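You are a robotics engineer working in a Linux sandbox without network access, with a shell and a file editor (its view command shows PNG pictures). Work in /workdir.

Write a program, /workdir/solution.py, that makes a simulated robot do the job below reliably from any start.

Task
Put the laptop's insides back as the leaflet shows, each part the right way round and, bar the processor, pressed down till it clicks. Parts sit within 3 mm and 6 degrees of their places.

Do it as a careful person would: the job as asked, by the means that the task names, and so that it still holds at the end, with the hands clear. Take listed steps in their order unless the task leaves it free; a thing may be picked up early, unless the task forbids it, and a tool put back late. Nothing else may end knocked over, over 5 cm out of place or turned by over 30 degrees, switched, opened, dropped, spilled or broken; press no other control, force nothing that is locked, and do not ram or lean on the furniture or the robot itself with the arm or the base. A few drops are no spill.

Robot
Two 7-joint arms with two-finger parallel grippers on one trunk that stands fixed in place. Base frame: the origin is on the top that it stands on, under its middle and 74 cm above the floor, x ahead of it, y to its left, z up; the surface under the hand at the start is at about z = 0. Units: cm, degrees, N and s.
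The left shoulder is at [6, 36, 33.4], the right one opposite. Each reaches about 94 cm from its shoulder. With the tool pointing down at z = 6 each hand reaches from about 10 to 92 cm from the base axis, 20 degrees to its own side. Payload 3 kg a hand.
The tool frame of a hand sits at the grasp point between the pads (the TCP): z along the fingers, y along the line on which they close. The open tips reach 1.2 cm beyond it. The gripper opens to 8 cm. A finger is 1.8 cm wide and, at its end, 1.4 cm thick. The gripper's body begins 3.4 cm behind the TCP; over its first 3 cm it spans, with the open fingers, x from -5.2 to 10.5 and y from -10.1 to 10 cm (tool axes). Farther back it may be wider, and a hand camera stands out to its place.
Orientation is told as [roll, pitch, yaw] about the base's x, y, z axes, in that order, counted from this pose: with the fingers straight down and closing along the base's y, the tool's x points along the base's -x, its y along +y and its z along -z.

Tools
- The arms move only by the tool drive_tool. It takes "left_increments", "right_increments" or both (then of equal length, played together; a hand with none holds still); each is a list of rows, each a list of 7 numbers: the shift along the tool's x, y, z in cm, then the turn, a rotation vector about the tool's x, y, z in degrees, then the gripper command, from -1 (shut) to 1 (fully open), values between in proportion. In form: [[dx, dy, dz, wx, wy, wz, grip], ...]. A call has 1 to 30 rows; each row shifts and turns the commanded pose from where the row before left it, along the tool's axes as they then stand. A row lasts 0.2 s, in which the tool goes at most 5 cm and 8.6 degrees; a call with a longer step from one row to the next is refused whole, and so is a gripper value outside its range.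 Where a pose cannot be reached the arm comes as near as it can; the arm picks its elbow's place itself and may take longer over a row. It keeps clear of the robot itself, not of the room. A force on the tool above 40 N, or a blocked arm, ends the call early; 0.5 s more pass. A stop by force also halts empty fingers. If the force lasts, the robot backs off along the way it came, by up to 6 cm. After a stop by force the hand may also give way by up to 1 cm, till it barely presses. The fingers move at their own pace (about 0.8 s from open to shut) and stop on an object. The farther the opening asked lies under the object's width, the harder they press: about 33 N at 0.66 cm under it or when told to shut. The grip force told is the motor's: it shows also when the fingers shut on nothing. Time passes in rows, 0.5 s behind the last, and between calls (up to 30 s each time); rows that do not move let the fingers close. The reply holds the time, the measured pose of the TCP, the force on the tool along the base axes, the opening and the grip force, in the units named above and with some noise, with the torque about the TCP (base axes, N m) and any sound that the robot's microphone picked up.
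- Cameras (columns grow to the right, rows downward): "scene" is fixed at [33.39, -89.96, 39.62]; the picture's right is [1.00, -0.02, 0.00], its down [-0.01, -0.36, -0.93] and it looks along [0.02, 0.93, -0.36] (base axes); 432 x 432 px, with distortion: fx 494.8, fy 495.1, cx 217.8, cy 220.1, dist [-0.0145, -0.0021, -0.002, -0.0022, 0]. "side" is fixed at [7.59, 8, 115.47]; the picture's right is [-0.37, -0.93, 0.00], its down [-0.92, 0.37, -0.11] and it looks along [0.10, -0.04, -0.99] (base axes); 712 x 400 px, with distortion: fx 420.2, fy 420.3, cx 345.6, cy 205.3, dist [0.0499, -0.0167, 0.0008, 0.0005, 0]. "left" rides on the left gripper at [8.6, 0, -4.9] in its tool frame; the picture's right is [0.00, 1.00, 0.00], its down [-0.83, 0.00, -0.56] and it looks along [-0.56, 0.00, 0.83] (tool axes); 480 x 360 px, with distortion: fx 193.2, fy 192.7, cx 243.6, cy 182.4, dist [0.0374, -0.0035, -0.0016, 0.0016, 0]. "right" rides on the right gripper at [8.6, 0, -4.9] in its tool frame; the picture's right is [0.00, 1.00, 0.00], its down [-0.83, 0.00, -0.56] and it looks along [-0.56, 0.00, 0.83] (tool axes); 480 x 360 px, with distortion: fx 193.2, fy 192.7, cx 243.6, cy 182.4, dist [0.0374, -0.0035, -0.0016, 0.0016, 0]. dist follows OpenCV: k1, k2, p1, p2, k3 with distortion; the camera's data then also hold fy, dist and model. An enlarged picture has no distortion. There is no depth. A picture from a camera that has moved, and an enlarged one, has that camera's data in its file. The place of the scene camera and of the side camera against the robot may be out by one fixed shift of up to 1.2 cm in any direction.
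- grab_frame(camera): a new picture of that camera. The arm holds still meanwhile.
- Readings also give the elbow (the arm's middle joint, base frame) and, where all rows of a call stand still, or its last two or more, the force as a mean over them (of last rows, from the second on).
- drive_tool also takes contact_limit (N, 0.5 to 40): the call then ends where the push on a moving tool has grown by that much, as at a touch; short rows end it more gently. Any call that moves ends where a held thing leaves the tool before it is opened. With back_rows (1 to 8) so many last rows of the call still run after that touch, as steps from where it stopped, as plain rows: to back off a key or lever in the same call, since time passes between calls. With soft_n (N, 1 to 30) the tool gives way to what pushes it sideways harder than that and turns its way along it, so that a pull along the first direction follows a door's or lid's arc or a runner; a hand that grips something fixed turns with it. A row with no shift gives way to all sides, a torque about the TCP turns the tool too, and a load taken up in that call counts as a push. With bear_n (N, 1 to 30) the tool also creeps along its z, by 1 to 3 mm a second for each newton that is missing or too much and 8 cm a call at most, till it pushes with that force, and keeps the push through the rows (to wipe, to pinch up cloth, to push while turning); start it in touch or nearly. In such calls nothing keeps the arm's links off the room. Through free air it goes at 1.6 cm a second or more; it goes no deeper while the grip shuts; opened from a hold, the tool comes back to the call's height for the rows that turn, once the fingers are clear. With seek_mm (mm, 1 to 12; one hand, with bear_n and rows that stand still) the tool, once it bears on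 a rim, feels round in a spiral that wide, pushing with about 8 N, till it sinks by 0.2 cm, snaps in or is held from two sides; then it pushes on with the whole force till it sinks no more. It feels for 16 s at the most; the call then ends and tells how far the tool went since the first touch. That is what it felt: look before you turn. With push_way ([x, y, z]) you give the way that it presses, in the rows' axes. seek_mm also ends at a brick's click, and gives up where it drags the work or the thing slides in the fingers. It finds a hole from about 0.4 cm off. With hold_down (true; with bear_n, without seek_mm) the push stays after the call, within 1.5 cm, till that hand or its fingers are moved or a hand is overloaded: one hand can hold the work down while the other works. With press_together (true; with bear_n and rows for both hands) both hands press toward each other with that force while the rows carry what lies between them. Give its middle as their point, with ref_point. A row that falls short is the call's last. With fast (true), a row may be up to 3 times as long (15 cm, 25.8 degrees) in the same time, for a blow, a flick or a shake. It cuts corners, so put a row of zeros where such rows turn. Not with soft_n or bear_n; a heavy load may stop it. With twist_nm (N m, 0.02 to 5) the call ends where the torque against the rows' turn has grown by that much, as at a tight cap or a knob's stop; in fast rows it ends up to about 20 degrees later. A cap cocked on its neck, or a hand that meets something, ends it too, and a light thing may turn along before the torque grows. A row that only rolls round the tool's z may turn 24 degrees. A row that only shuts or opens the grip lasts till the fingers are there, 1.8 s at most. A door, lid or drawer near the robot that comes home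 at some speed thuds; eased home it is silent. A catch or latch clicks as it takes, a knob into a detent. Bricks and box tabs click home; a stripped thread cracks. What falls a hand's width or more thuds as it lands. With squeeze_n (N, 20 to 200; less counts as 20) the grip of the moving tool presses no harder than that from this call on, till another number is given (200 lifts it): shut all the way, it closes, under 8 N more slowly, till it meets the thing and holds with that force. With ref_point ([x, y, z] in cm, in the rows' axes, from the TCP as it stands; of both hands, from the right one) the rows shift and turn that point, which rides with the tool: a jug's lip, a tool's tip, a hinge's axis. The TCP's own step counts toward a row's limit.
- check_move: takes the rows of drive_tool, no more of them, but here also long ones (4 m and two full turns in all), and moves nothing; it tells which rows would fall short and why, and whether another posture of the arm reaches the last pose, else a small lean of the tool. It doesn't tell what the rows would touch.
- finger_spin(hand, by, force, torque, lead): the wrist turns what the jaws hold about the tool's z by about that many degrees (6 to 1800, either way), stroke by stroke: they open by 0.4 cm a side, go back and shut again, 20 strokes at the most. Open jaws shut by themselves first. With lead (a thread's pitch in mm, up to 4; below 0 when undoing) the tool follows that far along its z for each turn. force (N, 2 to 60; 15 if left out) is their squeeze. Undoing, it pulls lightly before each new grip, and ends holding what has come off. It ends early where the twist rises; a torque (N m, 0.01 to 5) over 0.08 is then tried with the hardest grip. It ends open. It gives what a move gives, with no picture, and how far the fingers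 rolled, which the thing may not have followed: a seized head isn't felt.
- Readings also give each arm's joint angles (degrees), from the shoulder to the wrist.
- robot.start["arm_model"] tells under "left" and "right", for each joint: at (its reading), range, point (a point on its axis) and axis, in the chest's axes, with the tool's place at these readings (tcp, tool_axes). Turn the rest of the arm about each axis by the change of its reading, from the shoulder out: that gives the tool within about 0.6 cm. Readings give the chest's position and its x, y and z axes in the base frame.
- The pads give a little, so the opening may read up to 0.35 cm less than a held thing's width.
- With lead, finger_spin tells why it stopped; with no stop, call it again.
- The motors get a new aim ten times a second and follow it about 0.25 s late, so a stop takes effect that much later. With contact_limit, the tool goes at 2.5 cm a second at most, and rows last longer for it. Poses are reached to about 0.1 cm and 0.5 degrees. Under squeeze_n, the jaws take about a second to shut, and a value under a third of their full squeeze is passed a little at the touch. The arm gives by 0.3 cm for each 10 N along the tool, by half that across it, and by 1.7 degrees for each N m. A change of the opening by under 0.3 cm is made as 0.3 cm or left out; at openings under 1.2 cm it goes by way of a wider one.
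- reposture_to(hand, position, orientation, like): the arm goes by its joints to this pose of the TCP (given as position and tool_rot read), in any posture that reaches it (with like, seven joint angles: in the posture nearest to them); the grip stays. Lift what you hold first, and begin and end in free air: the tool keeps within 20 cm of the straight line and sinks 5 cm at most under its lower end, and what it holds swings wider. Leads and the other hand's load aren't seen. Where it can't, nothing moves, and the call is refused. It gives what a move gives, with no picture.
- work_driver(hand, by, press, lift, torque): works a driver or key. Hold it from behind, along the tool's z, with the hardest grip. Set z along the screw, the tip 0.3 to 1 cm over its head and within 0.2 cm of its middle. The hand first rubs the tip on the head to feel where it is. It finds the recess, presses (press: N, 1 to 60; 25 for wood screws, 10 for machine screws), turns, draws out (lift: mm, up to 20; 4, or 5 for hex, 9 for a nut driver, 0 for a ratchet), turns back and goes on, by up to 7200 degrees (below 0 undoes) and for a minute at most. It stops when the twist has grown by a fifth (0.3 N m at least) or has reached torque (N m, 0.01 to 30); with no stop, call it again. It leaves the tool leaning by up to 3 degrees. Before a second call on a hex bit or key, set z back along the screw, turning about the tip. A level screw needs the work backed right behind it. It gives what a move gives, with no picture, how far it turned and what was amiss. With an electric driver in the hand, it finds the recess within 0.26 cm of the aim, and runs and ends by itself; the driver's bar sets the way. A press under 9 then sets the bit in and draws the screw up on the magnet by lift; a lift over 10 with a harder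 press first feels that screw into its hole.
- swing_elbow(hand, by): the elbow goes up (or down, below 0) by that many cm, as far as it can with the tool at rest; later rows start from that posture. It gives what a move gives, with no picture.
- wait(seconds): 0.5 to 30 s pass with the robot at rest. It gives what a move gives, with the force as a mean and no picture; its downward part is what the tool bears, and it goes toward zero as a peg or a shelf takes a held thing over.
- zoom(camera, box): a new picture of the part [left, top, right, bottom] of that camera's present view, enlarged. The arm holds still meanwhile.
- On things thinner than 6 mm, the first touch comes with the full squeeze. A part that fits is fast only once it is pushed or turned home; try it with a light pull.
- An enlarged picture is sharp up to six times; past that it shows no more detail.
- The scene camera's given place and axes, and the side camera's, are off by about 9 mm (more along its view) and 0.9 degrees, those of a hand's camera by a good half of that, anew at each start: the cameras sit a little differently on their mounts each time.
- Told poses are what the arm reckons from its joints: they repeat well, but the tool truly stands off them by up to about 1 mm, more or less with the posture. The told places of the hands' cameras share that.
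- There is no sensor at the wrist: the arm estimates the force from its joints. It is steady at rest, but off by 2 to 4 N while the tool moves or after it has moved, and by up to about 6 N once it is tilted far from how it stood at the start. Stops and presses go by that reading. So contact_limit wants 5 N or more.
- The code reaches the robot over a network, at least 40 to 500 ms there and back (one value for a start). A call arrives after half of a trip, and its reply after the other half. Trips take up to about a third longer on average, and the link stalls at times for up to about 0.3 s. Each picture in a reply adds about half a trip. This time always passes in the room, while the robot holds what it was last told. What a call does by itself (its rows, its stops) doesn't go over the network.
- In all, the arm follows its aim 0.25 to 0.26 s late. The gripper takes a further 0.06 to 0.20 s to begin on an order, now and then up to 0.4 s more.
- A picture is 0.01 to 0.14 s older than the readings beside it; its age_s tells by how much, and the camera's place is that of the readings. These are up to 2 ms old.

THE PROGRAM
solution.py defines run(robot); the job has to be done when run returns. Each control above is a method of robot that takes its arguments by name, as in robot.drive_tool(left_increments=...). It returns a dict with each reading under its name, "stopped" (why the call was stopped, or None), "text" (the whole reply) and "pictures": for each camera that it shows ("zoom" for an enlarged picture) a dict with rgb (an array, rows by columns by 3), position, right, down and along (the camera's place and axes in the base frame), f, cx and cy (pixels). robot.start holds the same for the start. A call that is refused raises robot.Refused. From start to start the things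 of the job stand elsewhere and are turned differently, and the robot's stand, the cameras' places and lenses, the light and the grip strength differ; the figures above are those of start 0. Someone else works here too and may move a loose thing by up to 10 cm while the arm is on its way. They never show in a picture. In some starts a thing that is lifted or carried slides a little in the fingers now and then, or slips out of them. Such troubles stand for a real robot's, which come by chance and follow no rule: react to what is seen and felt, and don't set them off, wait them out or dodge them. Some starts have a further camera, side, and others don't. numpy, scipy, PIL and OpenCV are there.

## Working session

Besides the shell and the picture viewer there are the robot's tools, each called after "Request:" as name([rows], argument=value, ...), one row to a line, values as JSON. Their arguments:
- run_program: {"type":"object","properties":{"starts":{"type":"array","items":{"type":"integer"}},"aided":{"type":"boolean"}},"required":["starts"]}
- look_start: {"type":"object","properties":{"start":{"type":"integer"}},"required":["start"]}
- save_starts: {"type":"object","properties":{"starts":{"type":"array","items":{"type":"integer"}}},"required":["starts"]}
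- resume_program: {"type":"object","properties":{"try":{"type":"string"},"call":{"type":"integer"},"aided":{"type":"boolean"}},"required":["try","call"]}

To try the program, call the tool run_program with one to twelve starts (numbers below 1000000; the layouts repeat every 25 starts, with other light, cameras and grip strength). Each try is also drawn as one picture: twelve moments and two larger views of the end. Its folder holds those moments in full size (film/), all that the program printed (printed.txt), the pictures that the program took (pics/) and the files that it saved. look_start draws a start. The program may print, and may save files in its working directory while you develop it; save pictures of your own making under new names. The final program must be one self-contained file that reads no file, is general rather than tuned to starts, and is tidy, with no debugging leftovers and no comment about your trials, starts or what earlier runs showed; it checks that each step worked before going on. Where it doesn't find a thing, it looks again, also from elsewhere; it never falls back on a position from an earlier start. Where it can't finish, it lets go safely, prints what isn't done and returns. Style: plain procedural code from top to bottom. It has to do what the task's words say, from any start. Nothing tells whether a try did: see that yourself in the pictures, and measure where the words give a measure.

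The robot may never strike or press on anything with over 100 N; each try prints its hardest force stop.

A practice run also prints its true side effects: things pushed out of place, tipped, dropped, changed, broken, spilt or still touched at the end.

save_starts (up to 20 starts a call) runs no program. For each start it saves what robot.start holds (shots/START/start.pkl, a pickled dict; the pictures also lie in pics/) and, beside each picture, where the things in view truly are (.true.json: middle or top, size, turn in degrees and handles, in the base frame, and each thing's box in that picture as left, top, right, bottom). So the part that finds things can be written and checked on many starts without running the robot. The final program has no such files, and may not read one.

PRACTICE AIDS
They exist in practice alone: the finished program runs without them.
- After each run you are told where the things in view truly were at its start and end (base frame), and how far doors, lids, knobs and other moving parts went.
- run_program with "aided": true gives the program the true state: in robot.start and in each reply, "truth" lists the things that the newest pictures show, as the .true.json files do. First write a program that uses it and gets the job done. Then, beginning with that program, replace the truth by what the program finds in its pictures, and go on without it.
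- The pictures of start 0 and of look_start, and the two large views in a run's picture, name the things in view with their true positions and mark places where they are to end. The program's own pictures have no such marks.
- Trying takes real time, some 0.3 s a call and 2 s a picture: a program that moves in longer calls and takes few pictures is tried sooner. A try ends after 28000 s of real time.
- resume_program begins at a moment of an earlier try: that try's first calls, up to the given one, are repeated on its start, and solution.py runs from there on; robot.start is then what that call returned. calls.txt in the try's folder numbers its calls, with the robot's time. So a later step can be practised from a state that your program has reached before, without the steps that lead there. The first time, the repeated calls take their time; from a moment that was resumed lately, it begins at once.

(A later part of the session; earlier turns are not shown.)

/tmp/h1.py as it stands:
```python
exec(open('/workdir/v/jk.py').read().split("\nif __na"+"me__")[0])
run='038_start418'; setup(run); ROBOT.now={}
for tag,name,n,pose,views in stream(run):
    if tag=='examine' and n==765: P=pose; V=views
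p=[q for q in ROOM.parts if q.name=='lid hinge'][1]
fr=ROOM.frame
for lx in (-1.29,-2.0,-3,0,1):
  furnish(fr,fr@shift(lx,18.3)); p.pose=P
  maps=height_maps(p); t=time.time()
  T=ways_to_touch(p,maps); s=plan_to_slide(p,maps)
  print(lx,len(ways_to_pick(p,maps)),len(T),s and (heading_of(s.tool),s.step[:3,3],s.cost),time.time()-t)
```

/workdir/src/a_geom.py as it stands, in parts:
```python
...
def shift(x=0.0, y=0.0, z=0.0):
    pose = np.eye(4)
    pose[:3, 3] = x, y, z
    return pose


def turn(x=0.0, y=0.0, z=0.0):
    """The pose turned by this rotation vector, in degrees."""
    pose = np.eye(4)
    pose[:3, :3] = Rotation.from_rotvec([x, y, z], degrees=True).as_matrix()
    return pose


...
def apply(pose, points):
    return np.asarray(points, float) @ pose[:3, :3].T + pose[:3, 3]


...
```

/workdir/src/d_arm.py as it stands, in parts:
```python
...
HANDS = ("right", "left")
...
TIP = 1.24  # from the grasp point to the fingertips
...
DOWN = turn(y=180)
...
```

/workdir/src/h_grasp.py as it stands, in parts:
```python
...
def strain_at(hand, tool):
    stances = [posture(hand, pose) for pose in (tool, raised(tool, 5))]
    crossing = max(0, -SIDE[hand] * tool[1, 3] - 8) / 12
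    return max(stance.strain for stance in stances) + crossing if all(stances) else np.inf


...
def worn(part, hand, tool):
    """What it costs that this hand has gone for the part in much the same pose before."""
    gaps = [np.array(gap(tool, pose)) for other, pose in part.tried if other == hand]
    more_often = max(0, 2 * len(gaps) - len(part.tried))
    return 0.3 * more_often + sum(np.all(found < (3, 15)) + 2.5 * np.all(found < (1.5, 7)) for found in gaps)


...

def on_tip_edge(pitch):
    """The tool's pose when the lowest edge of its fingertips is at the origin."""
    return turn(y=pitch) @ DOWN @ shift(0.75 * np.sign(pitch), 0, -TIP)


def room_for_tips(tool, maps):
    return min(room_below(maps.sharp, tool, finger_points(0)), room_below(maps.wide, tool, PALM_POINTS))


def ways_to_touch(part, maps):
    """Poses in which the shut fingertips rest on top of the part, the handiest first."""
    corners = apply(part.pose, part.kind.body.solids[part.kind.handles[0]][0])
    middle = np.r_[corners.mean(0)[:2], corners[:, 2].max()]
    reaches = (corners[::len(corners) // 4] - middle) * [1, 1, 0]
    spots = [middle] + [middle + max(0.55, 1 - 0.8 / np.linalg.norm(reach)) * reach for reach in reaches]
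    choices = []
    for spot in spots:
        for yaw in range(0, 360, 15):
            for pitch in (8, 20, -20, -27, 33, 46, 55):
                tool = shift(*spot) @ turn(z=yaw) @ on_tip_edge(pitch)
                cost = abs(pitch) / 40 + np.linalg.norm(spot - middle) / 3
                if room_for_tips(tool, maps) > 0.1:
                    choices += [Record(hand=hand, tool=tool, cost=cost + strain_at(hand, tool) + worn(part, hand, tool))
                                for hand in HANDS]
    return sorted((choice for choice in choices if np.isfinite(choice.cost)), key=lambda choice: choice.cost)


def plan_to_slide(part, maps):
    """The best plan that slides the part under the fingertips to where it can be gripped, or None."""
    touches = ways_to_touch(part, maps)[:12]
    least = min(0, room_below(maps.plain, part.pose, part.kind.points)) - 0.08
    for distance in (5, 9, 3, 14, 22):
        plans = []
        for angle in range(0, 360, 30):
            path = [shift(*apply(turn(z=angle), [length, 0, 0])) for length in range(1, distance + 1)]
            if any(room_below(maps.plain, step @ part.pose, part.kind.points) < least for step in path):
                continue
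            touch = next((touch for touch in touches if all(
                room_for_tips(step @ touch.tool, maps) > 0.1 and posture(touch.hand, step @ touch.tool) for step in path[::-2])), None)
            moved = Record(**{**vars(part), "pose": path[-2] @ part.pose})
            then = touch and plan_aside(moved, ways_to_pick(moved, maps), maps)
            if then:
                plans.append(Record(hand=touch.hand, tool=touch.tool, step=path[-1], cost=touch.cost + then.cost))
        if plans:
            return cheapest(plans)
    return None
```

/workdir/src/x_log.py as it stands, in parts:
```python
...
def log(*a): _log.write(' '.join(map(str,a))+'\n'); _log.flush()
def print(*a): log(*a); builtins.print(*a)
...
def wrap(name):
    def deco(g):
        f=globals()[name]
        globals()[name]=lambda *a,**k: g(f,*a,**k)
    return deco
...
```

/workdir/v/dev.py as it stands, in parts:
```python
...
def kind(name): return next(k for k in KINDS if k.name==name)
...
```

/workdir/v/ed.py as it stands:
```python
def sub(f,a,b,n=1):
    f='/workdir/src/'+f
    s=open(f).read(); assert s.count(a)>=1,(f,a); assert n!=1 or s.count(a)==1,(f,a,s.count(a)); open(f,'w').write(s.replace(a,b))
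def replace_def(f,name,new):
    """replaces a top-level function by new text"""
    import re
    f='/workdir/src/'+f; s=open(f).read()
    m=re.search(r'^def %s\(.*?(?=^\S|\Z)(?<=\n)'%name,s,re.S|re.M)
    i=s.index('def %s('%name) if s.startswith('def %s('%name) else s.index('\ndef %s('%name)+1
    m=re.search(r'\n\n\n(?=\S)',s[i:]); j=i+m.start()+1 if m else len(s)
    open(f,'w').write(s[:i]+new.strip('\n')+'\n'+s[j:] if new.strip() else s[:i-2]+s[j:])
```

```bash
cd /workdir && python3 - <<'P'
import glob,re,collections
D=collections.defaultdict(dict)
for f in sorted(glob.glob('runs/0[23]*_start*/log.txt')):
    n=int(re.search(r'start(\d+)',f).group(1))
    for l in open(f):
        if l.startswith('leaflet'):
            m=re.search(r'\] \[\s*(\S+)\s+(\S+)\s*\] yaw (\d+)',l)
            if m: D[n%25][n]=(float(m.group(1)),int(m.group(3)))
for k in sorted(D): print(k,D[k])
P
```

```text
0 {400: (-2.62, 88)}
1 {201: (-2.96, 89), 301: (-3.35, 87), 401: (-2.85, 87)}
2 {2: (0.06, 85), 102: (0.78, 90), 402: (-0.19, 90)}
3 {203: (-0.21, 90), 303: (0.33, 90)}
4 {4: (2.06, 93), 104: (3.72, 92), 404: (3.08, 93)}
5 {205: (0.05, 91), 305: (-0.63, 89), 405: (-0.37, 91)}
6 {6: (-0.01, 90), 406: (0.69, 90)}
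7 {407: (-1.91, 89)}
8 {208: (1.48, 92), 308: (2.21, 88)}
9 {209: (-3.94, 90), 309: (-4.24, 90)}
10 {10: (-0.14, 90), 110: (0.59, 87), 310: (0.18, 87)}
11 {411: (0.84, 89)}
12 {12: (0.17, 90), 112: (0.09, 90), 212: (-0.07, 90), 412: (-0.01, 90)}
13 {13: (-0.25, 90), 413: (-0.86, 86)}
14 {414: (-0.67, 89)}
15 {215: (-0.04, 90), 315: (-1.51, 88), 415: (-1.9, 89)}
16 {16: (4.62, 90), 116: (4.16, 90), 216: (3.82, 89), 416: (4.14, 89)}
17 {17: (1.16, 90), 117: (0.72, 89), 417: (0.56, 88)}
18 {18: (-1.85, 90), 118: (-0.8, 90), 418: (-1.29, 91)}
19 {219: (1.77, 93), 319: (1.19, 92), 419: (1.47, 90)}
20 {220: (0.16, 90), 320: (-0.05, 90), 420: (-0.84, 90)}
21 {421: (-0.06, 90)}
22 {22: (-2.48, 88), 322: (-2.62, 88)}
23 {123: (2.26, 91), 423: (2.89, 91)}
24 {24: (-1.66, 90), 124: (-0.99, 86)}
```

```bash
cd /workdir && export OMP_NUM_THREADS=1 OPENBLAS_NUM_THREADS=1 && python3 - <<'P'
import sys
sys.path.insert(0,'v')
from ed import *
replace_def('h_grasp.py','on_tip_edge','''def on_tip_edge(pitch, roll=0):
    """The tool's pose when the lowest edge of its shut fingertips is at the origin."""
    return turn(x=roll) @ turn(y=pitch) @ DOWN @ shift(0.75 * np.sign(pitch), 1.2 * np.sign(roll), -TIP)
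''')
replace_def('h_grasp.py','ways_to_touch','''def ways_to_touch(part, maps, rolls):
    """Poses in which the shut fingertips rest on top of the part, the handiest first."""
    corners = apply(part.pose, part.kind.body.solids[part.kind.handles[0]][0])
    middle = np.r_[corners.mean(0)[:2], corners[:, 2].max()]
    reaches = (corners[::len(corners) // 4] - middle) * [1, 1, 0]
    spots = [middle] + [middle + max(0.55, 1 - 0.8 / np.linalg.norm(reach)) * reach for reach in reaches]
    choices = []
    for spot, yaw, pitch, roll in product(spots, range(0, 360, 15), (8, 20, -20, -27, 33, 46, 55), rolls):
        tool = shift(*spot) @ turn(z=yaw) @ on_tip_edge(pitch, roll)
        cost = (abs(pitch) + abs(roll)) / 40 + np.linalg.norm(spot - middle) / 3
        if room_for_tips(tool, maps) > 0.1:
            choices += [Record(hand=hand, tool=tool, cost=cost + strain_at(hand, tool) + worn(part, hand, tool)) for hand in HANDS]
    return sorted((choice for choice in choices if np.isfinite(choice.cost)), key=lambda choice: choice.cost)
''')
sub('h_grasp.py','touches = ways_to_touch(part, maps)[:12]','touches = (ways_to_touch(part, maps, [0]) or ways_to_touch(part, maps, [12, -12, 22, -22]))[:12]')
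P
head -16 src/a_geom.py; grep -n "ways_to_touch\|on_tip_edge" src/*.py
```

```text
"""Puts a laptop's insides back into its case, in the order of the leaflet.

Lengths are in cm. A pose is a 4 x 4 matrix. In the frame of the case and of each
seated part, x points to the right, y away from the robot and z up.
"""
from types import SimpleNamespace as Record

import cv2
import numpy as np
from scipy.ndimage import distance_transform_edt, map_coordinates, maximum_filter1d
from scipy.optimize import least_squares
from scipy.spatial import ConvexHull
from scipy.spatial.transform import Rotation

RANDOM = np.random.default_rng(0)
UP = np.array([0.0, 0.0, 1.0])
src/h_grasp.py:198:def on_tip_edge(pitch, roll=0):
src/h_grasp.py:207:def ways_to_touch(part, maps, rolls):
src/h_grasp.py:215:        tool = shift(*spot) @ turn(z=yaw) @ on_tip_edge(pitch, roll)
src/h_grasp.py:224:    touches = (ways_to_touch(part, maps, [0]) or ways_to_touch(part, maps, [12, -12, 22, -22]))[:12]
src/i_handle.py:172:                tool = top @ turn(z=yaw) @ on_tip_edge(pitch)
src/j_wedge.py:112:            lean = turn(z=yaw) @ on_tip_edge(pitch)
src/x_body.py:15:            def tool_at(r): return shift(*c,0.6)@turn(z=a)@shift(r)@turn(z=yaw-a)@on_tip_edge(pitch)
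src/x_wedge.py:6:            lean = turn(z=yaw) @ on_tip_edge(pitch)
```

```bash
cd /workdir && export OMP_NUM_THREADS=1 OPENBLAS_NUM_THREADS=1 && sed -i 's/^from types import SimpleNamespace as Record/from itertools import product\nfrom types import SimpleNamespace as Record/' src/a_geom.py && sed -i 's/T=ways_to_touch(p,maps);/T=ways_to_touch(p,maps,[0]);/; s/for lx in (-1.29,-2.0,-3,0,1)/for lx in (-1.29,-0.8,-0.5,0,0.6)/' /tmp/h1.py && python3 /tmp/h1.py; cat src/j_wedge.py
```

```text
-1.29 0 3 ((np.float64(-105.00000000000001), array([-0., 55.,  0.])), array([-4.33, -2.5 ,  0.  ]), np.float64(3.015566182019275)) 1.9278855323791504
-0.8 0 3 ((np.float64(-105.00000000000001), array([-0., 55.,  0.])), array([-4.33, -2.5 ,  0.  ]), np.float64(3.015566182019275)) 1.9421346187591553
-0.5 0 1 ((np.float64(-105.00000000000001), array([-0., 55.,  0.])), array([-4.33, -2.5 ,  0.  ]), np.float64(4.419100407948207)) 2.0179479122161865
0 0 0 ((np.float64(-111.26349469194356), array([-14.03,  54.08,  -0.  ])), array([-7.79, -4.5 ,  0.  ]), np.float64(2.5773757936407335)) 4.079040050506592
0.6 0 0 None 1.3477911949157715
# ---------------------------------------------------------------- a processor that is caught under the case
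# Between the case and its tray, a processor gives way only slowly, under a steady push. Till it reaches the wall, just
# its mirror-like die shows through the floor.

SUNKEN, DIE_TOP, CARD_TOP = 0.84, 1.23, 1.14
DIE, CARD = np.array([0.625, 0.79]), np.array([1.75, 1.75])
CORNERS = np.array([(1, 1, 0), (1, -1, 0), (-1, -1, 0), (-1, 1, 0)])
SLIP = 0.2  # the share of a stroke by which the fingertips creep over the processor


def inset(frame, half, points):
    """How far inside a rectangle the points lie."""
    return np.min(half - np.abs(apply(inverse(frame), points)[..., :2]), axis=-1)


def under_case(pose, half=CARD):
    """How far each corner of the processor, or of its die, lies inside the outline of the case."""
    return inset(ROOM.frame, CASE_EDGE, apply(pose, CORNERS * [*half, 0]))


def overlap_with_case(pose):
    return max(under_case(pose).max(), inset(pose, CARD, apply(ROOM.frame, CORNERS * [*CASE_EDGE, 0])).max())


def grid_round(middle, reach, cell):
    x, y = np.meshgrid(*[cell * np.arange(-round(half / cell), round(half / cell) + 1) for half in reach], indexing="ij")
    return np.stack([x, y, 0 * x], -1) + middle


def traces(views, points, cell):
    """Where the die glints in the floor, and where the card shows beside the case: 1 for, -1 against, 0 hidden."""
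    heights = cv2.dilate(ROOM.fixed, np.ones((3, 3)))
    ground = height_at(heights, points)
    floor, glints, beside, greens = [], [], [], []
    for view in views:
        coarse = points[::4, ::4]
        seen = unhidden(Record(**{**vars(view), "hiding": view.hiding[:1]}), coarse.reshape(-1, 3)).reshape(coarse.shape[:2])
        seen = cv2.erode(np.uint8(seen), np.ones((5, 5))).repeat(4, 0).repeat(4, 1)[:len(points), :points.shape[1]] > 0
        rays = camera_of(view)[:3, 3] - points
        for rise in (0.1, 0.25, 0.45, 0.7):
            seen &= height_at(heights, points + rise * rays / rays[..., 2:]) < DIE_TOP + rise
        colours = colours_at(view, project(view, points), 0.7)
        level, weight = np.log(colours + 25), np.float32(seen & (np.abs(ground - 1.2) < 0.02))[..., None]
        blurred = cv2.blur(np.dstack([level * weight, weight]), (int(5 / cell),) * 2)
        floor.append(weight)
        glints.append(level - blurred[..., :3] / (blurred[..., 3:] + 1e-6))
        red, green, blue = np.moveaxis(level, -1, 0)
        beside.append(seen & (ground < 1.1) & (red - blue < 0.6))
        greens.append(beside[-1] * np.clip((green - np.maximum(red, blue)) / 0.12 - 0.3, 0, 1))
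    count = np.sum(floor, axis=0)
    mean, square = (np.sum(np.multiply(floor, np.power(glints, power)), axis=0) / (count + 1e-6) for power in (1, 2))
    glint = np.mean(square - np.where(mean > 0, 0.7, 0.97) * mean ** 2, axis=-1)
    die = (count[..., 0] > 1) * (glint - 0.045 ** 2) / (glint + 0.045 ** 2)
    return np.float32(die), np.float32((2 * np.sum(greens, axis=0) - np.sum(beside, axis=0)) / np.maximum(np.sum(beside, axis=0), 1))


def sunken_pose(views, middle, reach, cell):
    """The pose of a processor under the case that suits the views best, or None."""
    points = grid_round([*middle[:2], 1.2], reach, cell)
    die, card = traces(views, points, cell)
    patch, found = grid_round(0, (3, 3), cell), []
    for yaw in np.arange(0, 180, 60 * cell):
        score = 0
        for trace, half, hole in ((die, DIE, 0), (card, CARD, inset(turn(z=yaw), DIE, patch) > 0)):
            depth = inset(turn(z=yaw), half, patch)
            score += cv2.filter2D(trace, -1, np.clip(0.5 + depth / cell, 0, 1) - hole, borderType=cv2.BORDER_CONSTANT)
            score -= cv2.filter2D(np.maximum(trace, 0), -1, 0.6 * (np.abs(depth + 0.25) < 0.2), borderType=cv2.BORDER_CONSTANT)
        place = points.reshape(-1, 3)[score.argmax()]
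        found.append(Record(cost=-score.max() * cell ** 2, pose=shift(*place[:2], SUNKEN) @ turn(z=yaw)))
    best = cheapest(found)
    return best.pose if best.cost < -0.35 else None


def ways_out(pose, maps, ducking):
    """Straight strokes that bring the processor out, the best first. Pressed on its card, it ducks under pads and walls."""
    cell, reach = 0.2, np.array([16, 21])
    points = grid_round(ROOM.frame[:3, 3], reach, cell)
    depth, tall = inset(ROOM.frame, CASE_EDGE, points), height_at(maps.plain, points) > 1.25
    room = distance_transform_edt(~(tall & (depth < -0.2)), cell) - 1.2
    if not ducking:
        room = np.minimum(room, distance_transform_edt(~(tall & (depth > 0.35)), cell))
    toll = 1 + 3 * np.clip(1.7 - room, 0, 1) + 40 * np.clip(0.7 - room, 0, 0.7)
    left = np.where(depth < -3, 0.0, 1e4)
    for _ in range(120):
        for step in [(i, j) for i in range(-2, 3) for j in range(-2, 3) if np.gcd(i, j) == 1]:
            left = np.minimum(left, np.roll(left, step, (0, 1)) + cell * np.hypot(*step) * toll)
    strokes = []
    for angle in range(0, 360, 15):
        for length in (0.35, 0.5, 0.8, 1.3, 2, 3):
            step = apply(turn(z=angle), [length, 0, 0])
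            line = (np.linspace(pose[:3, 3], pose[:3, 3] + step, 20) - points[0, 0])[:, :2].T / cell
            tolls, lefts = (map_coordinates(values, line, order=1, mode="nearest") for values in (toll, left))
            strokes.append(((lefts[0] - lefts[-1]) / (tolls.mean() * (length + 0.2)), step))
    return [(gain, step) for gain, step in sorted(strokes, key=lambda stroke: -stroke[0]) if gain > 0.3]


def ways_round(pose):
    """Strokes along the wall, with their levers, that turn the processor if its die stands square to the wall and cannot duck."""
    place, skew = apply(inverse(ROOM.frame), pose[:3, 3]), (heading_of(inverse(ROOM.frame) @ pose @ DOWN)[0] + 45) % 90 - 45
    if abs(skew) > 14 or under_case(pose, DIE).min() < 0.05:
        return []
    axis, sense = np.argmin(CASE_EDGE - np.abs(place[:2])), np.copysign(1, skew)
    outward = ROOM.frame[:3, axis] * np.sign(place[axis])
    return [(apply(turn(z=75 * side), length * outward), 2 * side) for side in (sense, -sense) for length in (1.8, 1.2, 0.7)]


def fingertip_settings(part):
    """Ways to set the shut fingertips on the processor, flat or on their edge, the handiest first."""
    settings = []
    for yaw in heading_of(ROOM.frame @ DOWN)[0] + np.arange(0, 360, 45):
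        for pitch in (0, 8, -8, 22, 38):
            lean = turn(z=yaw) @ on_tip_edge(pitch)
            tips = apply(lean, finger_points(0))
            sole = apply(turn(z=yaw), grid_round(0, (0 if pitch else 0.6, 1.2), 0.2).reshape(-1, 3))
            for hand in HANDS:
                tool = shift(*part.pose[:2, 3], DIE_TOP) @ lean
                cost = strain_at(hand, tool) + abs(pitch) / 25 + 2 * (hand != ROBOT.busy) + gap(tool, tool_pose(hand))[1] / 200
                settings.append(Record(hand=hand, lean=lean, tips=tips[tips[:, 2] < 0.9][::2], sole=sole, flat=pitch == 0,
                                       cost=cost + worn(part, hand, tool) / 2))
    return sorted((setting for setting in settings if setting.cost < 6), key=lambda setting: setting.cost)


def strokes_to_try(pose, maps):
    """Yields, the best first: the face to press on, its height, whether with flat fingertips, the step and the lever."""
    if under_case(pose).min() < -0.3:
        corner = apply(pose, CORNERS[under_case(pose).argmin()] * [*CARD, 0]) - pose[:3, 3]
        pulls = [(step, 0.6 * np.cross(corner, unit(step))[2]) for _, step in ways_out(pose, maps, True)]
        yield from ((CARD, CARD_TOP, False, step, lever) for step, lever in ways_round(pose) + pulls)
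    ways = ways_out(pose, maps, False)
    for flat in (True, False):
        for gain, step in ways:
            if gain > 0.65 * flat * ways[0][0] and under_case(shift(*step) @ pose, DIE).min() > -0.1:
                yield DIE, DIE_TOP, flat, step, 0


def plan_stroke(part, stalled):
    """Where to set the shut fingertips on the caught processor, and how far to push it; or None."""
    maps, pose, settings = height_maps(part), part.pose, fingertip_settings(part)
    for half, top, flat, step, lever in strokes_to_try(pose, maps):
        alike = [plan for plan in stalled if plan.top == top and gap(plan.pose, pose)[0] < 0.5 and unit(plan.step) @ unit(step) > 0.95]
        plan = len(alike) < 3 and cheapest(stroke_on(pose, half, top, step, lever, way, maps) for way in settings if way.flat == flat)
        if plan:
            return plan
    return None


def stroke_on(pose, half, top, step, lever, setting, maps):
    """The best plan for this step, that far off the middle, with the fingertips set so on this face of the processor; or None."""
    spots = grid_round([*pose[:2, 3], top], (2.4, 2.4), 0.1).reshape(-1, 3)
    spots = spots[(inset(pose, half, spots) > -0.6) & (height_at(maps.sharp, spots) < top) & (inset(ROOM.frame, TRAY_EDGE, spots + step) > 0)]
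    soles = spots[:, None] + setting.sole
    depth = np.minimum(inset(pose, half, soles), inset(pose, half, soles + SLIP * step))
    bearing_on = depth > 0.08
    count = bearing_on.sum(1) / (4 if setting.flat else 1)
    middles = (bearing_on[..., None] * soles).sum(1) / np.maximum(bearing_on.sum(1), 1)[:, None]
    cost = np.abs(np.cross(middles - pose[:3, 3], unit(step))[:, 2] - lever) + 0.5 * np.linalg.norm(middles - spots, axis=1)
    cost += 3 * np.maximum(0, 0.35 - depth.max(1)) + 3 / np.maximum(count, 0.01) + abs(lever) * count / 10
    order = np.argsort(cost)
    spots, cost = spots[order[count[order] >= 3]], cost[order[count[order] >= 3]]
    for share in (1, 0, *np.arange(0.35, np.linalg.norm(step), 0.35) / np.linalg.norm(step)):
        tips = spots[:, None] + share * step + setting.tips
        free = np.all(tips[..., 2] > height_at(maps.sharp, tips), axis=1)
        spots, cost = spots[free], cost[free]
    if not len(spots):
        return None
    tool = shift(*spots[0]) @ setting.lean
    if min(room_below(maps.wide, moved, PALM_POINTS) for moved in (tool, shift(*step) @ tool)) < 0.3:
        return None
    return Record(hand=setting.hand, tool=tool, step=step, pose=pose, top=top, flat=setting.flat, cost=setting.cost + cost[0])


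def stroke(plan):
    """Bears on the processor and pushes it along, till the stroke is done or it stalls. Tells how far it came."""
    hand, way, length = plan.hand, unit(plan.step), np.linalg.norm(plan.step)
    push, load = (22, 27) if plan.top == CARD_TOP else (22, 25.5) if plan.flat else (19, 22)
    touch(hand, plan.tool, [shift(*plan.step) @ plan.tool])
    start, gone = tool_pose(hand)[:3, 3], [0.0]
    stopped = any(press_with(hand, -load * UP) for _ in range(3))
    while not stopped and gone[-1] < length - 0.04 and (len(gone) < 18 or gone[-1] - gone[-13] > 0.05):
        aim = unit((start + (gone[-1] + 1) * way - tool_pose(hand)[:3, 3]) * [1, 1, 0])
        stopped = press_with(hand, push * aim - load * UP, *((60, 0) if len(gone) < 4 else (110, 8)))
        gone.append((tool_pose(hand)[:3, 3] - start) @ way)
    for force in (load, load, 15, 5, 0):
        if np.linalg.norm(ROBOT.now[hand + "_force"]) > max(force, 5):
            press_with(hand, -force * UP)
    lift(hand, 4)
    return gone[-1] * way * (1 - SLIP)


def watch_sunken(part):
    """Looks closely, from above and aslant, for the processor under the case. Tells whether it is near where it should be."""
    place = part.pose[:3, 3] + 0.8 * UP
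    views = views_of(place, 15, 11, leaning=28) + views_of(place, 16, 12, (-0.4, 0.4), leaning=4)
    pose = sunken_pose(views, place, (4.5, 4.5), 0.05) if views else None
    part.pose = part.pose if pose is None else pose
    part.doubt = doubt_about(part.pose, part.pose, np.array([0.3, 0.3, 0.3, 8, 8, 5]))
    return pose is not None


def is_caught(part):
    return overlap_with_case(part.pose) > 0 and middle_of(part)[2] < 1.3 and tilt_of(part.pose) < 10


def is_found_caught(part, views):
    """Searches for the processor in the open and, in these and further views, under the case. Tells whether it is there."""
    for round_number in range(1, 5):
        if part.pose is not None and examine(part) and not is_caught(part):
            return False
        views = views or [view for x, y in ((-10, -5), (-10, 5), (0, 5), (0, -5), (10, -5), (10, 5)) for leaning in (28, 4)
                          for view in views_of(apply(ROOM.frame, [x, y, 2]), 20, 22, (-0.4, 0.4), leaning=leaning)]
        part.pose, views = sunken_pose(views, ROOM.frame[:3, 3], (14.5, 19.5), 0.1), []
        if part.pose is not None and watch_sunken(part):
            return is_caught(part)
        survey(round_number)
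    raise Trouble("the processor was not found")


def free_processor(part, views):
    """Works the processor out from under the case, if it is caught there."""
    caught, stalled = is_found_caught(part, views), []
    for _ in range(90):
        if not caught:
            return
        plan, near = plan_stroke(part, stalled), neighbours(part)
        if not plan and not near:
            break
        try:
            if plan:
                part.pose = shift(*stroke(plan)) @ part.pose
            else:
                set_aside(near)
        except Trouble:
            let_go(ROBOT.busy)
        caught = is_caught(part) if watch_sunken(part) else is_found_caught(part, [])
        if plan and difference(part.pose, plan.pose)[:3] @ unit(plan.step) < 0.12:
            part.tried.append((plan.hand, plan.tool))
            stalled.append(plan)
    raise Trouble("the processor does not come out from under the case")
```

```bash
cd /workdir && cat > src/x_only.py <<'P'
@wrap('install')
def _(f,p):
    if p.name=='lid hinge': f(p)
    else: p.seated=True
@wrap('inspect')
def _(f): pass
@wrap('make_fast')
def _(f): pass
P
v/build log only
```

```text
(no output)
```

Request:
run_program(starts=[418,443,468], aided=true)

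```text
start 418: the program ran to its end; ended at 665 s after 409 calls; force stops 0; side effects: none; picture: runs/039_start418/film.png
truly, at the start (base frame, cm): processor middle [28.5, -24.4, 0.9], turned 5.0 degrees; main board middle [50.4, 27.2, 1.7], turned 170.0 degrees; cooling fan middle [30.4, 21.9, 1.1], turned -107.0 degrees; hard drive middle [14.1, 0.1, 0.4], turned 24.0 degrees; flat battery middle [9.7, -16.6, 0.5], turned -82.0 degrees; speaker middle [38.9, -27.5, 1.4], turned -90.0 degrees; speaker middle [38.9, -32.7, 1.4], turned -90.0 degrees; lid hinge middle [64.5, -28.4, 0.6], turned 18.0 degrees; lid hinge middle [26.4, -51.6, 0.6], turned -156.0 degrees; power jack middle [15.9, 12.0, 0.6], turned 161.0 degrees; port board middle [31.4, -41.5, 1.3], turned -90.0 degrees; memory stick middle [24.6, -30.0, 1.0], turned -90.0 degrees; memory stick middle [24.6, -40.2, 1.0], turned -90.0 degrees; radio card middle [31.4, -34.7, 1.0], turned -85.0 degrees; coin cell middle [39.1, -38.9, 1.0], turned -90.0 degrees; heat sink middle [40.7, 43.0, 0.9], turned 161.0 degrees
truly, at the end (base frame, cm): processor middle [28.5, -24.4, 0.9], turned 5.0 degrees; main board middle [50.4, 27.2, 1.7], turned 170.0 degrees; cooling fan middle [30.4, 21.9, 1.1], turned -107.0 degrees; hard drive middle [14.1, 0.1, 0.4], turned 24.0 degrees; flat battery middle [9.7, -16.6, 0.5], turned -82.0 degrees; speaker middle [38.9, -27.5, 1.4], turned -90.0 degrees; speaker middle [38.9, -32.7, 1.4], turned -90.0 degrees; lid hinge middle [45.8, -19.2, 2.0], turned -89.0 degrees; lid hinge middle [45.8, 6.6, 2.0], turned -90.0 degrees; power jack middle [15.9, 12.0, 0.6], turned 161.0 degrees; port board middle [31.4, -41.5, 1.3], turned -90.0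 degrees; memory stick middle [24.6, -30.0, 1.0], turned -90.0 degrees; memory stick middle [24.6, -40.2, 1.0], turned -90.0 degrees; radio card middle [31.4, -34.7, 1.0], turned -85.0 degrees; coin cell middle [39.1, -38.9, 1.0], turned -90.0 degrees; heat sink middle [40.7, 43.0, 0.9], turned 161.0 degrees
All parts are in place.

start 443: the program ran to its end; ended at 455 s after 373 calls; force stops 0; side effects: none; picture: runs/039_start443/film.png
truly, at the start (base frame, cm): processor middle [28.5, -24.4, 0.9], turned 5.0 degrees; main board middle [50.4, 27.2, 1.7], turned 170.0 degrees; cooling fan middle [30.4, 21.9, 1.1], turned -107.0 degrees; hard drive middle [14.1, 0.1, 0.4], turned 24.0 degrees; flat battery middle [9.7, -16.6, 0.5], turned -82.0 degrees; speaker middle [38.9, -27.5, 1.4], turned -90.0 degrees; speaker middle [38.9, -32.7, 1.4], turned -90.0 degrees; lid hinge middle [64.5, -28.4, 0.6], turned 18.0 degrees; lid hinge middle [26.4, -51.6, 0.6], turned -156.0 degrees; power jack middle [15.9, 12.0, 0.6], turned 161.0 degrees; port board middle [31.4, -41.5, 1.3], turned -90.0 degrees; memory stick middle [24.6, -30.0, 1.0], turned -90.0 degrees; memory stick middle [24.6, -40.2, 1.0], turned -90.0 degrees; radio card middle [31.4, -34.7, 1.0], turned -85.0 degrees; coin cell middle [39.1, -38.9, 1.0], turned -90.0 degrees; heat sink middle [40.7, 43.0, 0.9], turned 161.0 degrees
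truly, at the end (base frame, cm): processor middle [28.5, -24.4, 0.9], turned 5.0 degrees; main board middle [50.4, 27.2, 1.7], turned 170.0 degrees; cooling fan middle [30.4, 21.9, 1.1], turned -107.0 degrees; hard drive middle [14.1, 0.1, 0.4], turned 24.0 degrees; flat battery middle [9.7, -16.6, 0.5], turned -82.0 degrees; speaker middle [38.9, -27.5, 1.4], turned -90.0 degrees; speaker middle [38.9, -32.7, 1.4], turned -90.0 degrees; lid hinge middle [45.8, -19.2, 2.0], turned -90.0 degrees; lid hinge middle [45.8, 6.6, 2.0], turned -90.0 degrees; power jack middle [15.9, 12.0, 0.6], turned 161.0 degrees; port board middle [31.4, -41.5, 1.3], turned -90.0 degrees; memory stick middle [24.6, -30.0, 1.0], turned -90.0 degrees; memory stick middle [24.6, -40.2, 1.0], turned -90.0 degrees; radio card middle [31.4, -34.7, 1.0], turned -85.0 degrees; coin cell middle [39.1, -38.9, 1.0], turned -90.0 degrees; heat sink middle [40.7, 43.0, 0.9], turned 161.0 degrees
All parts are in place.

start 468: the program ran to its end; ended at 453 s after 297 calls; force stops 0; side effects: none; picture: runs/039_start468/film.png
truly, at the start (base frame, cm): processor middle [28.5, -24.4, 0.9], turned 5.0 degrees; main board middle [50.4, 27.2, 1.7], turned 170.0 degrees; cooling fan middle [30.4, 21.9, 1.1], turned -107.0 degrees; hard drive middle [14.1, 0.1, 0.4], turned 24.0 degrees; flat battery middle [9.7, -16.6, 0.5], turned -82.0 degrees; speaker middle [38.9, -27.5, 1.4], turned -90.0 degrees; speaker middle [38.9, -32.7, 1.4], turned -90.0 degrees; lid hinge middle [64.5, -28.4, 0.6], turned 18.0 degrees; lid hinge middle [26.3, -51.6, 0.6], turned -156.0 degrees; power jack middle [15.9, 12.0, 0.6], turned 161.0 degrees; port board middle [31.4, -41.5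, 1.3], turned -90.0 degrees; memory stick middle [24.6, -30.0, 1.0], turned -90.0 degrees; memory stick middle [24.6, -40.2, 1.0], turned -90.0 degrees; radio card middle [31.4, -34.7, 1.0], turned -86.0 degrees; coin cell middle [39.1, -38.9, 1.0], turned -90.0 degrees; heat sink middle [40.8, 42.9, 0.9], turned 161.0 degrees
truly, at the end (base frame, cm): processor middle [28.5, -24.4, 0.9], turned 5.0 degrees; main board middle [50.4, 27.2, 1.7], turned 170.0 degrees; cooling fan middle [30.4, 21.9, 1.1], turned -107.0 degrees; hard drive middle [14.1, 0.1, 0.4], turned 24.0 degrees; flat battery middle [9.7, -16.6, 0.5], turned -82.0 degrees; speaker middle [38.9, -27.5, 1.4], turned -90.0 degrees; speaker middle [38.9, -32.7, 1.4], turned -90.0 degrees; lid hinge middle [45.8, -19.2, 2.0], turned -90.0 degrees; lid hinge middle [45.8, 6.6, 2.0], turned -90.0 degrees; power jack middle [15.9, 12.0, 0.6], turned 161.0 degrees; port board middle [31.4, -41.5, 1.3], turned -90.0 degrees; memory stick middle [24.6, -30.0, 1.0], turned -90.0 degrees; memory stick middle [24.6, -40.2, 1.0], turned -90.0 degrees; radio card middle [31.4, -34.7, 1.0], turned -86.0 degrees; coin cell middle [39.1, -38.9, 1.0], turned -90.0 degrees; heat sink middle [40.8, 42.9, 0.9], turned 161.0 degrees
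All parts are in place.
```

```bash
cd /workdir && for r in runs/039_*; do echo $r; sed -n '/LID HINGE/,$p' $r/log.txt | grep -E "examine|TROUBLE|slideplan|touched|STOPPED" | cut -c1-130 | tail -16; done | head -60; echo; for r in runs/038_*; do [ $r = runs/038_start418 ] && continue; echo $r; grep -E "TROUBLE|STOPPED|thud" $r/log.txt | cut -c1-140 | head -12; done
```

```text
runs/039_start418
  examine [193 278s] lid hinge right False False False 
  examine [208 306s] lid hinge right False False False 
  examine [214 322s] lid hinge right True [54.11 12.99  0.78] yaw 92 tilt 0 ev 0.46 
   TROUBLE [220 332s] the fingers met something on their way round the lid hinge
  examine [233 344s] lid hinge right False False False 
  examine [248 370s] lid hinge right False False False 
  examine [260 392s] lid hinge right False False False 
  examine [272 411s] lid hinge right False False False 
  examine [286 442s] lid hinge left False False False 
  examine [354 549s] lid hinge right False False False 
  examine [360 563s] lid hinge right True [ 64.6  -28.33   0.62] yaw 18 tilt 0 ev 0.57 
  slideplan [360 563s] lid hinge ('right', array([-4.33, -2.5 ,  0.  ]))
   touched [365 581s] [-0.01 -0.    0.13] [-2.1, 1.0, 0.3]
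  examine [374 599s] lid hinge right True [ 60.66 -30.68   0.62] yaw 18 tilt 0 ev 0.67 
  examine [400 644s] lid hinge right True [ 45.84 -19.17   2.1 ] yaw -89 tilt 0 ev 0.73 [ 0.01 -0.02  0.21 -0.01 -0.34  0.57]
   touched [404 651s] [ 0.04 -0.07  0.24] [-0.4, 0.7, 0.3]
runs/039_start443
   touched [178 197s] [0.   0.06 0.15] [-1.5, -0.6, 1.1]
  examine [193 214s] lid hinge right False False False 
  examine [208 236s] lid hinge right False False False 
     STOPPED [213 249s] drive_tool stopped in row 3 (right hand): the arm was blocked (arm near the robot's body); the commanded p
   TROUBLE [213 249s] the right hand did not get to [ 26. -21.   7.]: stopped in row 3 (right hand): the arm was blocked (arm near
  examine [225 257s] lid hinge right False False False 
  examine [237 277s] lid hinge right False False False 
  examine [251 299s] lid hinge left False False False 
  examine [263 316s] lid hinge left False False False 
   TROUBLE [291 344s] the left hand cannot reach [ 15. -11.  28.]
  examine [326 388s] lid hinge right True [ 64.52 -28.24   0.62] yaw 19 tilt 0 ev 0.56 
  slideplan [326 388s] lid hinge ('right', array([-4.33, -2.5 ,  0.  ]))
   touched [330 402s] [0.08 0.06 0.09] [1.2, -0.5, 1.5]
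  examine [338 409s] lid hinge right True [ 60.81 -30.46   0.62] yaw 18 tilt 0 ev 0.70 
  examine [364 442s] lid hinge right True [ 45.77 -19.09   2.08] yaw -90 tilt 0 ev 0.73 [ 0.01 -0.02  0.2  -0.31  0.33  0.03]
   touched [368 446s] [ 0.03 -0.03  0.22] [-1.3, 1.4, 2.5]
runs/039_start468
  examine [149 204s] lid hinge right True [ 26.3  -51.57   0.62] yaw 25 tilt 0 ev 0.64 
  examine [174 236s] lid hinge right True [45.72  6.63  2.13] yaw 90 tilt 0 ev 0.67 [ 0.05  0.03  0.22 -0.28  0.08 -0.15]
   touched [178 242s] [0.03 0.   0.19] [-2.2, 0.7, 2.3]
  examine [193 261s] lid hinge right False False False 
  examine [208 289s] lid hinge right False False False 
  examine [220 311s] lid hinge right False False False 
  examine [232 332s] lid hinge right False False False 
  examine [244 355s] lid hinge right False False False 
  examine [250 370s] lid hinge right True [ 64.44 -28.35   0.63] yaw 18 tilt 0 ev 0.75 
  slideplan [250 370s] lid hinge ('right', array([-4.33, -2.5 ,  0.  ]))
   touched [254 379s] [0.03 0.02 0.12] [-1.8, -0.7, 1.2]
  examine [263 397s] lid hinge right True [ 60.7  -30.53   0.62] yaw 18 tilt 0 ev 0.70 
  examine [288 434s] lid hinge right True [ 45.69 -19.16   2.07] yaw -90 tilt 0 ev 0.74 [-0.03 -0.01  0.17 -0.15  0.1   0.12]
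   touched [292 441s] [0.04 0.06 0.19] [-0.4, 0.2, 2.2]

runs/038_start400
   TROUBLE [377 516s] the left hand cannot reach [ 25. -29.   2.]
     STOPPED [753 1090s] drive_tool stopped in row 4 (right hand): the held thing left the tool; the commanded pose is now the measured one
   TROUBLE [754 1090s] the hard drive is not in the fingers as it should be
runs/038_start404
     STOPPED [291 468s] drive_tool stopped in row 1 (left hand): the force on the tool passed its limit at 40 N (the readings are from after
     STOPPED [470 718s] drive_tool stopped in row 1 (right hand): the force on the tool passed its limit at 40 N (the readings are from afte
   TROUBLE [541 801s] the left hand cannot reach [ 25. -29.   2.]
   TROUBLE [899 1257s] the right hand has no way to [24. 28.  6.]
   TROUBLE [902 1260s] the right hand has no way to [24. 28.  6.]
runs/038_start405
   TROUBLE [281 489s] the right hand did not get to [21.  7.  2.]: stopped in row 1 (right hand): the force on the tool changed by as much a
     STOPPED [372 664s] drive_tool stopped in row 7 (right hand): the force on the tool passed its limit at 40 N (the readings are from afte
   TROUBLE [485 831s] the left hand cannot reach [ 25. -29.   2.]
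   TROUBLE [486 831s] the left hand cannot reach [ 25. -29.   2.]
   TROUBLE [809 1351s] the right hand did not get to [30. -8.  2.]: stopped in row 1 (right hand): the force on the tool changed by as much 
runs/038_start406
   TROUBLE [64 65s] the left hand cannot reach [ 32. -20.  15.]
     STOPPED [220 298s] drive_tool stopped in row 1 (left hand): the force on the tool passed its limit at 40 N (the readings are from after
     STOPPED [221 298s] drive_tool stopped in row 1 (left hand): the force on the tool passed its limit at 40 N (the readings are from after
   TROUBLE [222 298s] the processor is not in the fingers as it should be
     STOPPED [505 674s] drive_tool stopped in row 4 (right hand): the held thing left the tool; the commanded pose is now the measured one
   TROUBLE [505 674s] the right hand did not get to [46. -3.  7.]: stopped in row 4 (right hand): the held thing left the tool; the commande
runs/038_start407
   TROUBLE [392 531s] the left hand did not get to [ 25. -29.   2.]: it fell short
   TROUBLE [407 556s] the left hand cannot reach [ 26. -30.   2.]
   TROUBLE [788 1105s] the right hand cannot reach [12. 17.  2.]
   TROUBLE [789 1105s] the right hand cannot reach [12. 17.  2.]
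   TROUBLE [790 1105s] the right hand cannot reach [13. 17.  2.]
   TROUBLE [791 1105s] the right hand cannot reach [10. 16.  2.]
   TROUBLE [792 1105s] the right hand cannot reach [12. 17.  2.]
   TROUBLE [793 1105s] the right hand cannot reach [12. 17.  2.]
runs/038_start412
     STOPPED [194 280s] drive_tool stopped in row 9 (right hand): the force on the tool passed its limit at 40 N (the readings are from afte
   TROUBLE [311 534s] the main board is not in the fingers as it should be
     STOPPED [313 535s] drive_tool stopped in row 1 (left hand): the held thing left the tool; the commanded pose is now the measured one
   TROUBLE [313 535s] the left hand did not get to [45. 30.  6.]: stopped in row 1 (left hand): the held thing left the tool; the commanded 
     STOPPED [314 538s] drive_tool stopped in row 8 (left hand): the force on the tool passed its limit at 40 N (the readings are from after
     STOPPED [552 886s] drive_tool stopped in row 1 (right hand): the force on the tool passed its limit at 40 N (the readings are from afte
     STOPPED [945 1488s] drive_tool stopped in row 3 (right hand): the force on the tool passed its limit at 40 N (the readings are from aft
runs/038_start413
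runs/038_start416
     STOPPED [240 408s] drive_tool stopped in row 4 (right hand): the force on the tool passed its limit at 40 N (the readings are from afte
     STOPPED [628 1192s] drive_tool stopped in row 9 (right hand): the force on the tool passed its limit at 40 N (the readings are from aft
     STOPPED [723 1384s] drive_tool stopped in row 1 (right hand): the force on the tool passed its limit at 40 N (the readings are from aft
     STOPPED [744 1410s] drive_tool stopped in row 4 (right hand): the force on the tool passed its limit at 40 N (the readings are from aft
     STOPPED [824 1565s] drive_tool stopped in row 5 (right hand): the force on the tool passed its limit at 40 N (the readings are from aft
     STOPPED [1020 1939s] drive_tool stopped in row 10 (left hand): the force on the tool passed its limit at 40 N (the readings are from af
     STOPPED [1222 2227s] drive_tool stopped in row 7 (right hand): the force on the tool passed its limit at 40 N (the readings are from af
runs/038_start423
   TROUBLE [64 57s] the left hand cannot reach [ 32. -20.  15.]
   TROUBLE [719 876s] the right hand cannot reach [ 30. -21.   6.]
     STOPPED [734 900s] drive_tool stopped in row 4 (right hand): the arm was blocked (arm near the robot's body); the commanded pose is now
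   TROUBLE [734 900s] the right hand did not get to [ 14. -60.   5.]: stopped in row 4 (right hand): the arm was blocked (arm near the robot
```

```bash
cd /workdir && grep -n -B8 -A14 "main board is not in the fingers" runs/038_start412/log.txt | cut -c1-170; grep -n -B4 -A10 "STOPPED \[220" runs/038_start406/log.txt | cut -c1-170;  grep -n -B4 -A3 "STOPPED \[291\|STOPPED \[470" runs/038_start404/log.txt | cut -c1-170; grep -n -B4 -A3 "STOPPED \[552\|STOPPED \[945" runs/038_start412/log.txt | cut -c1-170
```

```text
40-     [16.95 -6.66  2.59][ 1 -1 14] [16.95 -6.64  2.57][ 4 -3 26] [16.96 -6.62  2.56][ 1  0 25] [17.03 -6.65  2.54][-7  1 24] [17.24 -6.72  2.58][-6  4 26] [17.51 -6.79
41-   stroked [220 316s] [ 0.76 -0.2 ]
42-  sunken [229 323s] 3 [19.47 -6.6 ] yaw 57
43-MAIN BOARD [229 323s]
44-  examine [237 338s] main board left True [46.66 28.42  2.18] yaw 96 tilt 3 ev 0.52 
45-  plan [237 338s] main board left SEAT w 2.97 [-0.44  1.23  1.31] pitch 0 depth 1.01 drop 0.00 spread 0.9 cost 0.4
46-   draw_out [306 525s] [ 0.01  1.61  0.22 -0.64  0.34 -0.08] [-0.7, 0.6, 2.5]
47-   hold [308 527s] w 2.96 [ 0.34 -0.   -0.03] [ 0.25 -1.56  0.05] 0.43
48:   TROUBLE [311 534s] the main board is not in the fingers as it should be
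49-   hold [311 534s] w 2.98 [0. 0. 0.] [ 0. -0.  0.] 0.03
50-     STOPPED [313 535s] drive_tool stopped in row 1 (left hand): the held thing left the tool; the commanded pose is now the measured one
51-   TROUBLE [313 535s] the left hand did not get to [45. 30.  6.]: stopped in row 1 (left hand): the held thing left the tool; the commanded pose is now the measured on
52-     STOPPED [314 538s] drive_tool stopped in row 8 (left hand): the force on the tool passed its limit at 40 N (the readings are from after the stop); the commanded p
53-   release [314 538s] [ 0.12  0.26  1.76 -0.45 -0.07  1.8 ] [-0.4, 0.0, 0.1]
54-   recognise [322 548s] 2 views cpu 1 [41.31  1.98  2.15] yaw -89 tilt 0
55-  examine [322 548s] main board left True [41.3   1.98  3.03] yaw -89 tilt 0 ev 0.51 [ 0.18 -0.56  0.66  0.05 -0.3   0.8 ]
56-  plan [322 548s] main board left SEAT w 2.97 [-0.44  1.23  1.31] pitch 0 depth 1.01 drop 0.00 spread 0.9 cost 0.4
57-   hold [331 564s] w 2.95 [-0.   -0.05 -0.02] [ 0.4  -0.07 -0.08] 0.39
58-   hold [334 566s] w 2.94 [0.08 0.02 0.71] [-0.46  3.71  0.09] 0.39
59-   seat [-0.    0.01 -0.    0.01  0.   -0.01]
60-   release [339 573s] [ 0.02 -0.05  0.09 -0.05  0.09  0.07] [0.9, -1.4, 0.0]
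61-  examine [347 582s] main board left True [41.15  2.52  2.5 ] yaw -90 tilt 0 ev 0.52 [ 0.02 -0.02  0.12  0.02 -0.26  0.04]
62-   touch [347 582s] left [42.35  2.98  4.05] yaw 0 tilt 0
42-   hold [201 273s] w 3.39 [0.01 0.01 0.01] [-0.21 -0.3   0.17] 0.60
43-   release [205 278s] [ 0.   -0.05 -0.03 -0.17  0.29  0.12] [0.1, 0.6, 0.9]
44-  examine [213 288s] processor left True [36.15 13.99  0.39] yaw -89 tilt 0 ev 0.71 
45-  plan [213 288s] processor left SEAT w 3.50 [0.  0.  0.3] pitch 0 depth 0.26 drop 0.00 spread 0.9 cost 1.4
46:     STOPPED [220 298s] drive_tool stopped in row 1 (left hand): the force on the tool passed its limit at 40 N (the readings are from after the stop); the commanded p
47-     STOPPED [221 298s] drive_tool stopped in row 1 (left hand): the force on the tool passed its limit at 40 N (the readings are from after the stop); the commanded p
48-   TROUBLE [222 298s] the processor is not in the fingers as it should be
49-   hold [222 298s] w 4.06 [0. 0. 0.] [0. 0. 0.] 0.38
50-   release [223 300s] [-4.89 31.4  -1.31 -0.02 -0.12  0.51] [0.1, -1.2, 2.6]
51-  examine [231 307s] processor left True [36.27 13.98  0.39] yaw -90 tilt 0 ev 0.71 
52-  plan [231 307s] processor right SEAT w 3.50 [0.  0.  0.3] pitch 0 depth 0.16 drop 0.16 spread 0.9 cost 2.5
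53-   hold [242 328s] w 3.39 [-0.01  0.03  0.01] [-0.15 -0.14  0.07] 0.70
54-   hold [245 331s] w 3.39 [-0.03  0.   -0.01] [-0.12 -0.07 -0.07] 0.63
55-   seat [-0.04  0.04  0.02 -0.01 -0.    0.02]
56-   release [250 336s] [ 0.05  0.01  0.19  0.07  0.26 -0.35] [-1.1, 0.2, 2.8]
36-  sunken [269 420s] 3 [ 14.35 -12.61] yaw 39
37-  stroke [269 420s] left step [-0.  -0.5] tip [ 14.05 -12.15   1.24] yaw 0 pitch 8 cost 4.2
38-   touch [269 420s] left [ 24.43 -20.09   2.47] yaw 0 tilt 8
39-   touched [275 437s] [-0.04 -0.03  0.03] [-1.3, -2.0, 2.0]
40:     STOPPED [291 468s] drive_tool stopped in row 1 (left hand): the force on the tool passed its limit at 40 N (the readings are from after the stop); the commanded p
41-     [ 14.08 -12.02   2.47][-2 -3 11] [ 14.1  -12.02   2.45][-3 -3 23] [ 14.1  -12.04   2.45][ 0 11 22] [ 14.12 -12.09   2.46][ 1 14 24] [ 14.14 -12.22   2.48][ 2 16 2
42-   stroked [292 470s] [-0.  -0.4]
43-  sunken [303 484s] 3 [ 14.15 -13.71] yaw 33
--
93-   bear [456 700s] 30 [-0.01 -0.04 -0.06] [-1.4, 0.2, 28.9]
94-COIN CELL [457 702s]
95-  examine [463 707s] coin cell right True [ 35.88 -47.22   0.37] yaw 10 tilt 0 ev 0.72 
96-  plan [463 707s] coin cell right SEAT w 2.00 [0.   0.   0.32] pitch 0 depth 0.26 drop 0.24 spread 0.9 cost 2.9
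97:     STOPPED [470 718s] drive_tool stopped in row 1 (right hand): the force on the tool passed its limit at 40 N (the readings are from after the stop); the commanded 
98-   hold [472 720s] w 1.86 [-0.01  0.03 -0.01] [ 0.02  0.74 -0.  ] 0.64
99-   hold [475 723s] w 1.86 [-0.01  0.04 -0.01] [-0.08 -0.02  0.01] 0.68
100-   seat [ 0.06 -0.01  0.02  0.01 -0.   -0.07]
122-   seat [-0.02 -0.03  0.   -0.    0.   -0.01]
123-   release [536 861s] [ 0.09 -0.01  0.42  0.05 -0.19  0.13] [3.5, 1.5, 1.5]
124-  examine [544 871s] radio card right True [38.02  8.49  2.33] yaw -91 tilt 4 ev 0.71 [ 0.3  -0.03  0.09 -0.17 -3.7  -1.42]
125-  plan [544 871s] radio card right SEAT w 3.00 [0.   0.   0.32] pitch 12 depth 0.26 drop 0.00 spread 0.7 cost 2.5
126:     STOPPED [552 886s] drive_tool stopped in row 1 (right hand): the force on the tool passed its limit at 40 N (the readings are from after the stop); the commanded
127-   draw_out [553 887s] [ 0.  0.  0. -0. -0.  0.] [3.5, -1.8, 5.0]
128-   hold [555 889s] w 2.93 [-0.   -0.    0.02] [ 0.11  1.65 -0.07] 0.39
129-   hold [558 891s] w 2.93 [-0.01  0.02 -0.01] [0.   0.95 0.02] 0.45
--
250-   touch [939 1478s] right [30.18 -0.52  3.42] yaw 90 tilt 0
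251-   touched [943 1485s] [ 0.01 -0.    0.23] [2.5, -1.6, 2.9]
252-   bear [944 1487s] 12 [ 0.03  0.04 -0.02] [1.6, -2.8, 11.8]
253-     HEARD [945 1488s] drive_tool heard: snap
254:     STOPPED [945 1488s] drive_tool stopped in row 3 (right hand): the force on the tool passed its limit at 40 N (the readings are from after the stop); the commande
255-   bear [945 1488s] 20 [ 0.01 -0.03 -0.11] [5.5, 1.2, 0.5]
256-HARD DRIVE [946 1490s]
257-  examine [954 1501s] hard drive left True [40.09 54.58  0.41] yaw -30 tilt 0 ev 0.69 
```

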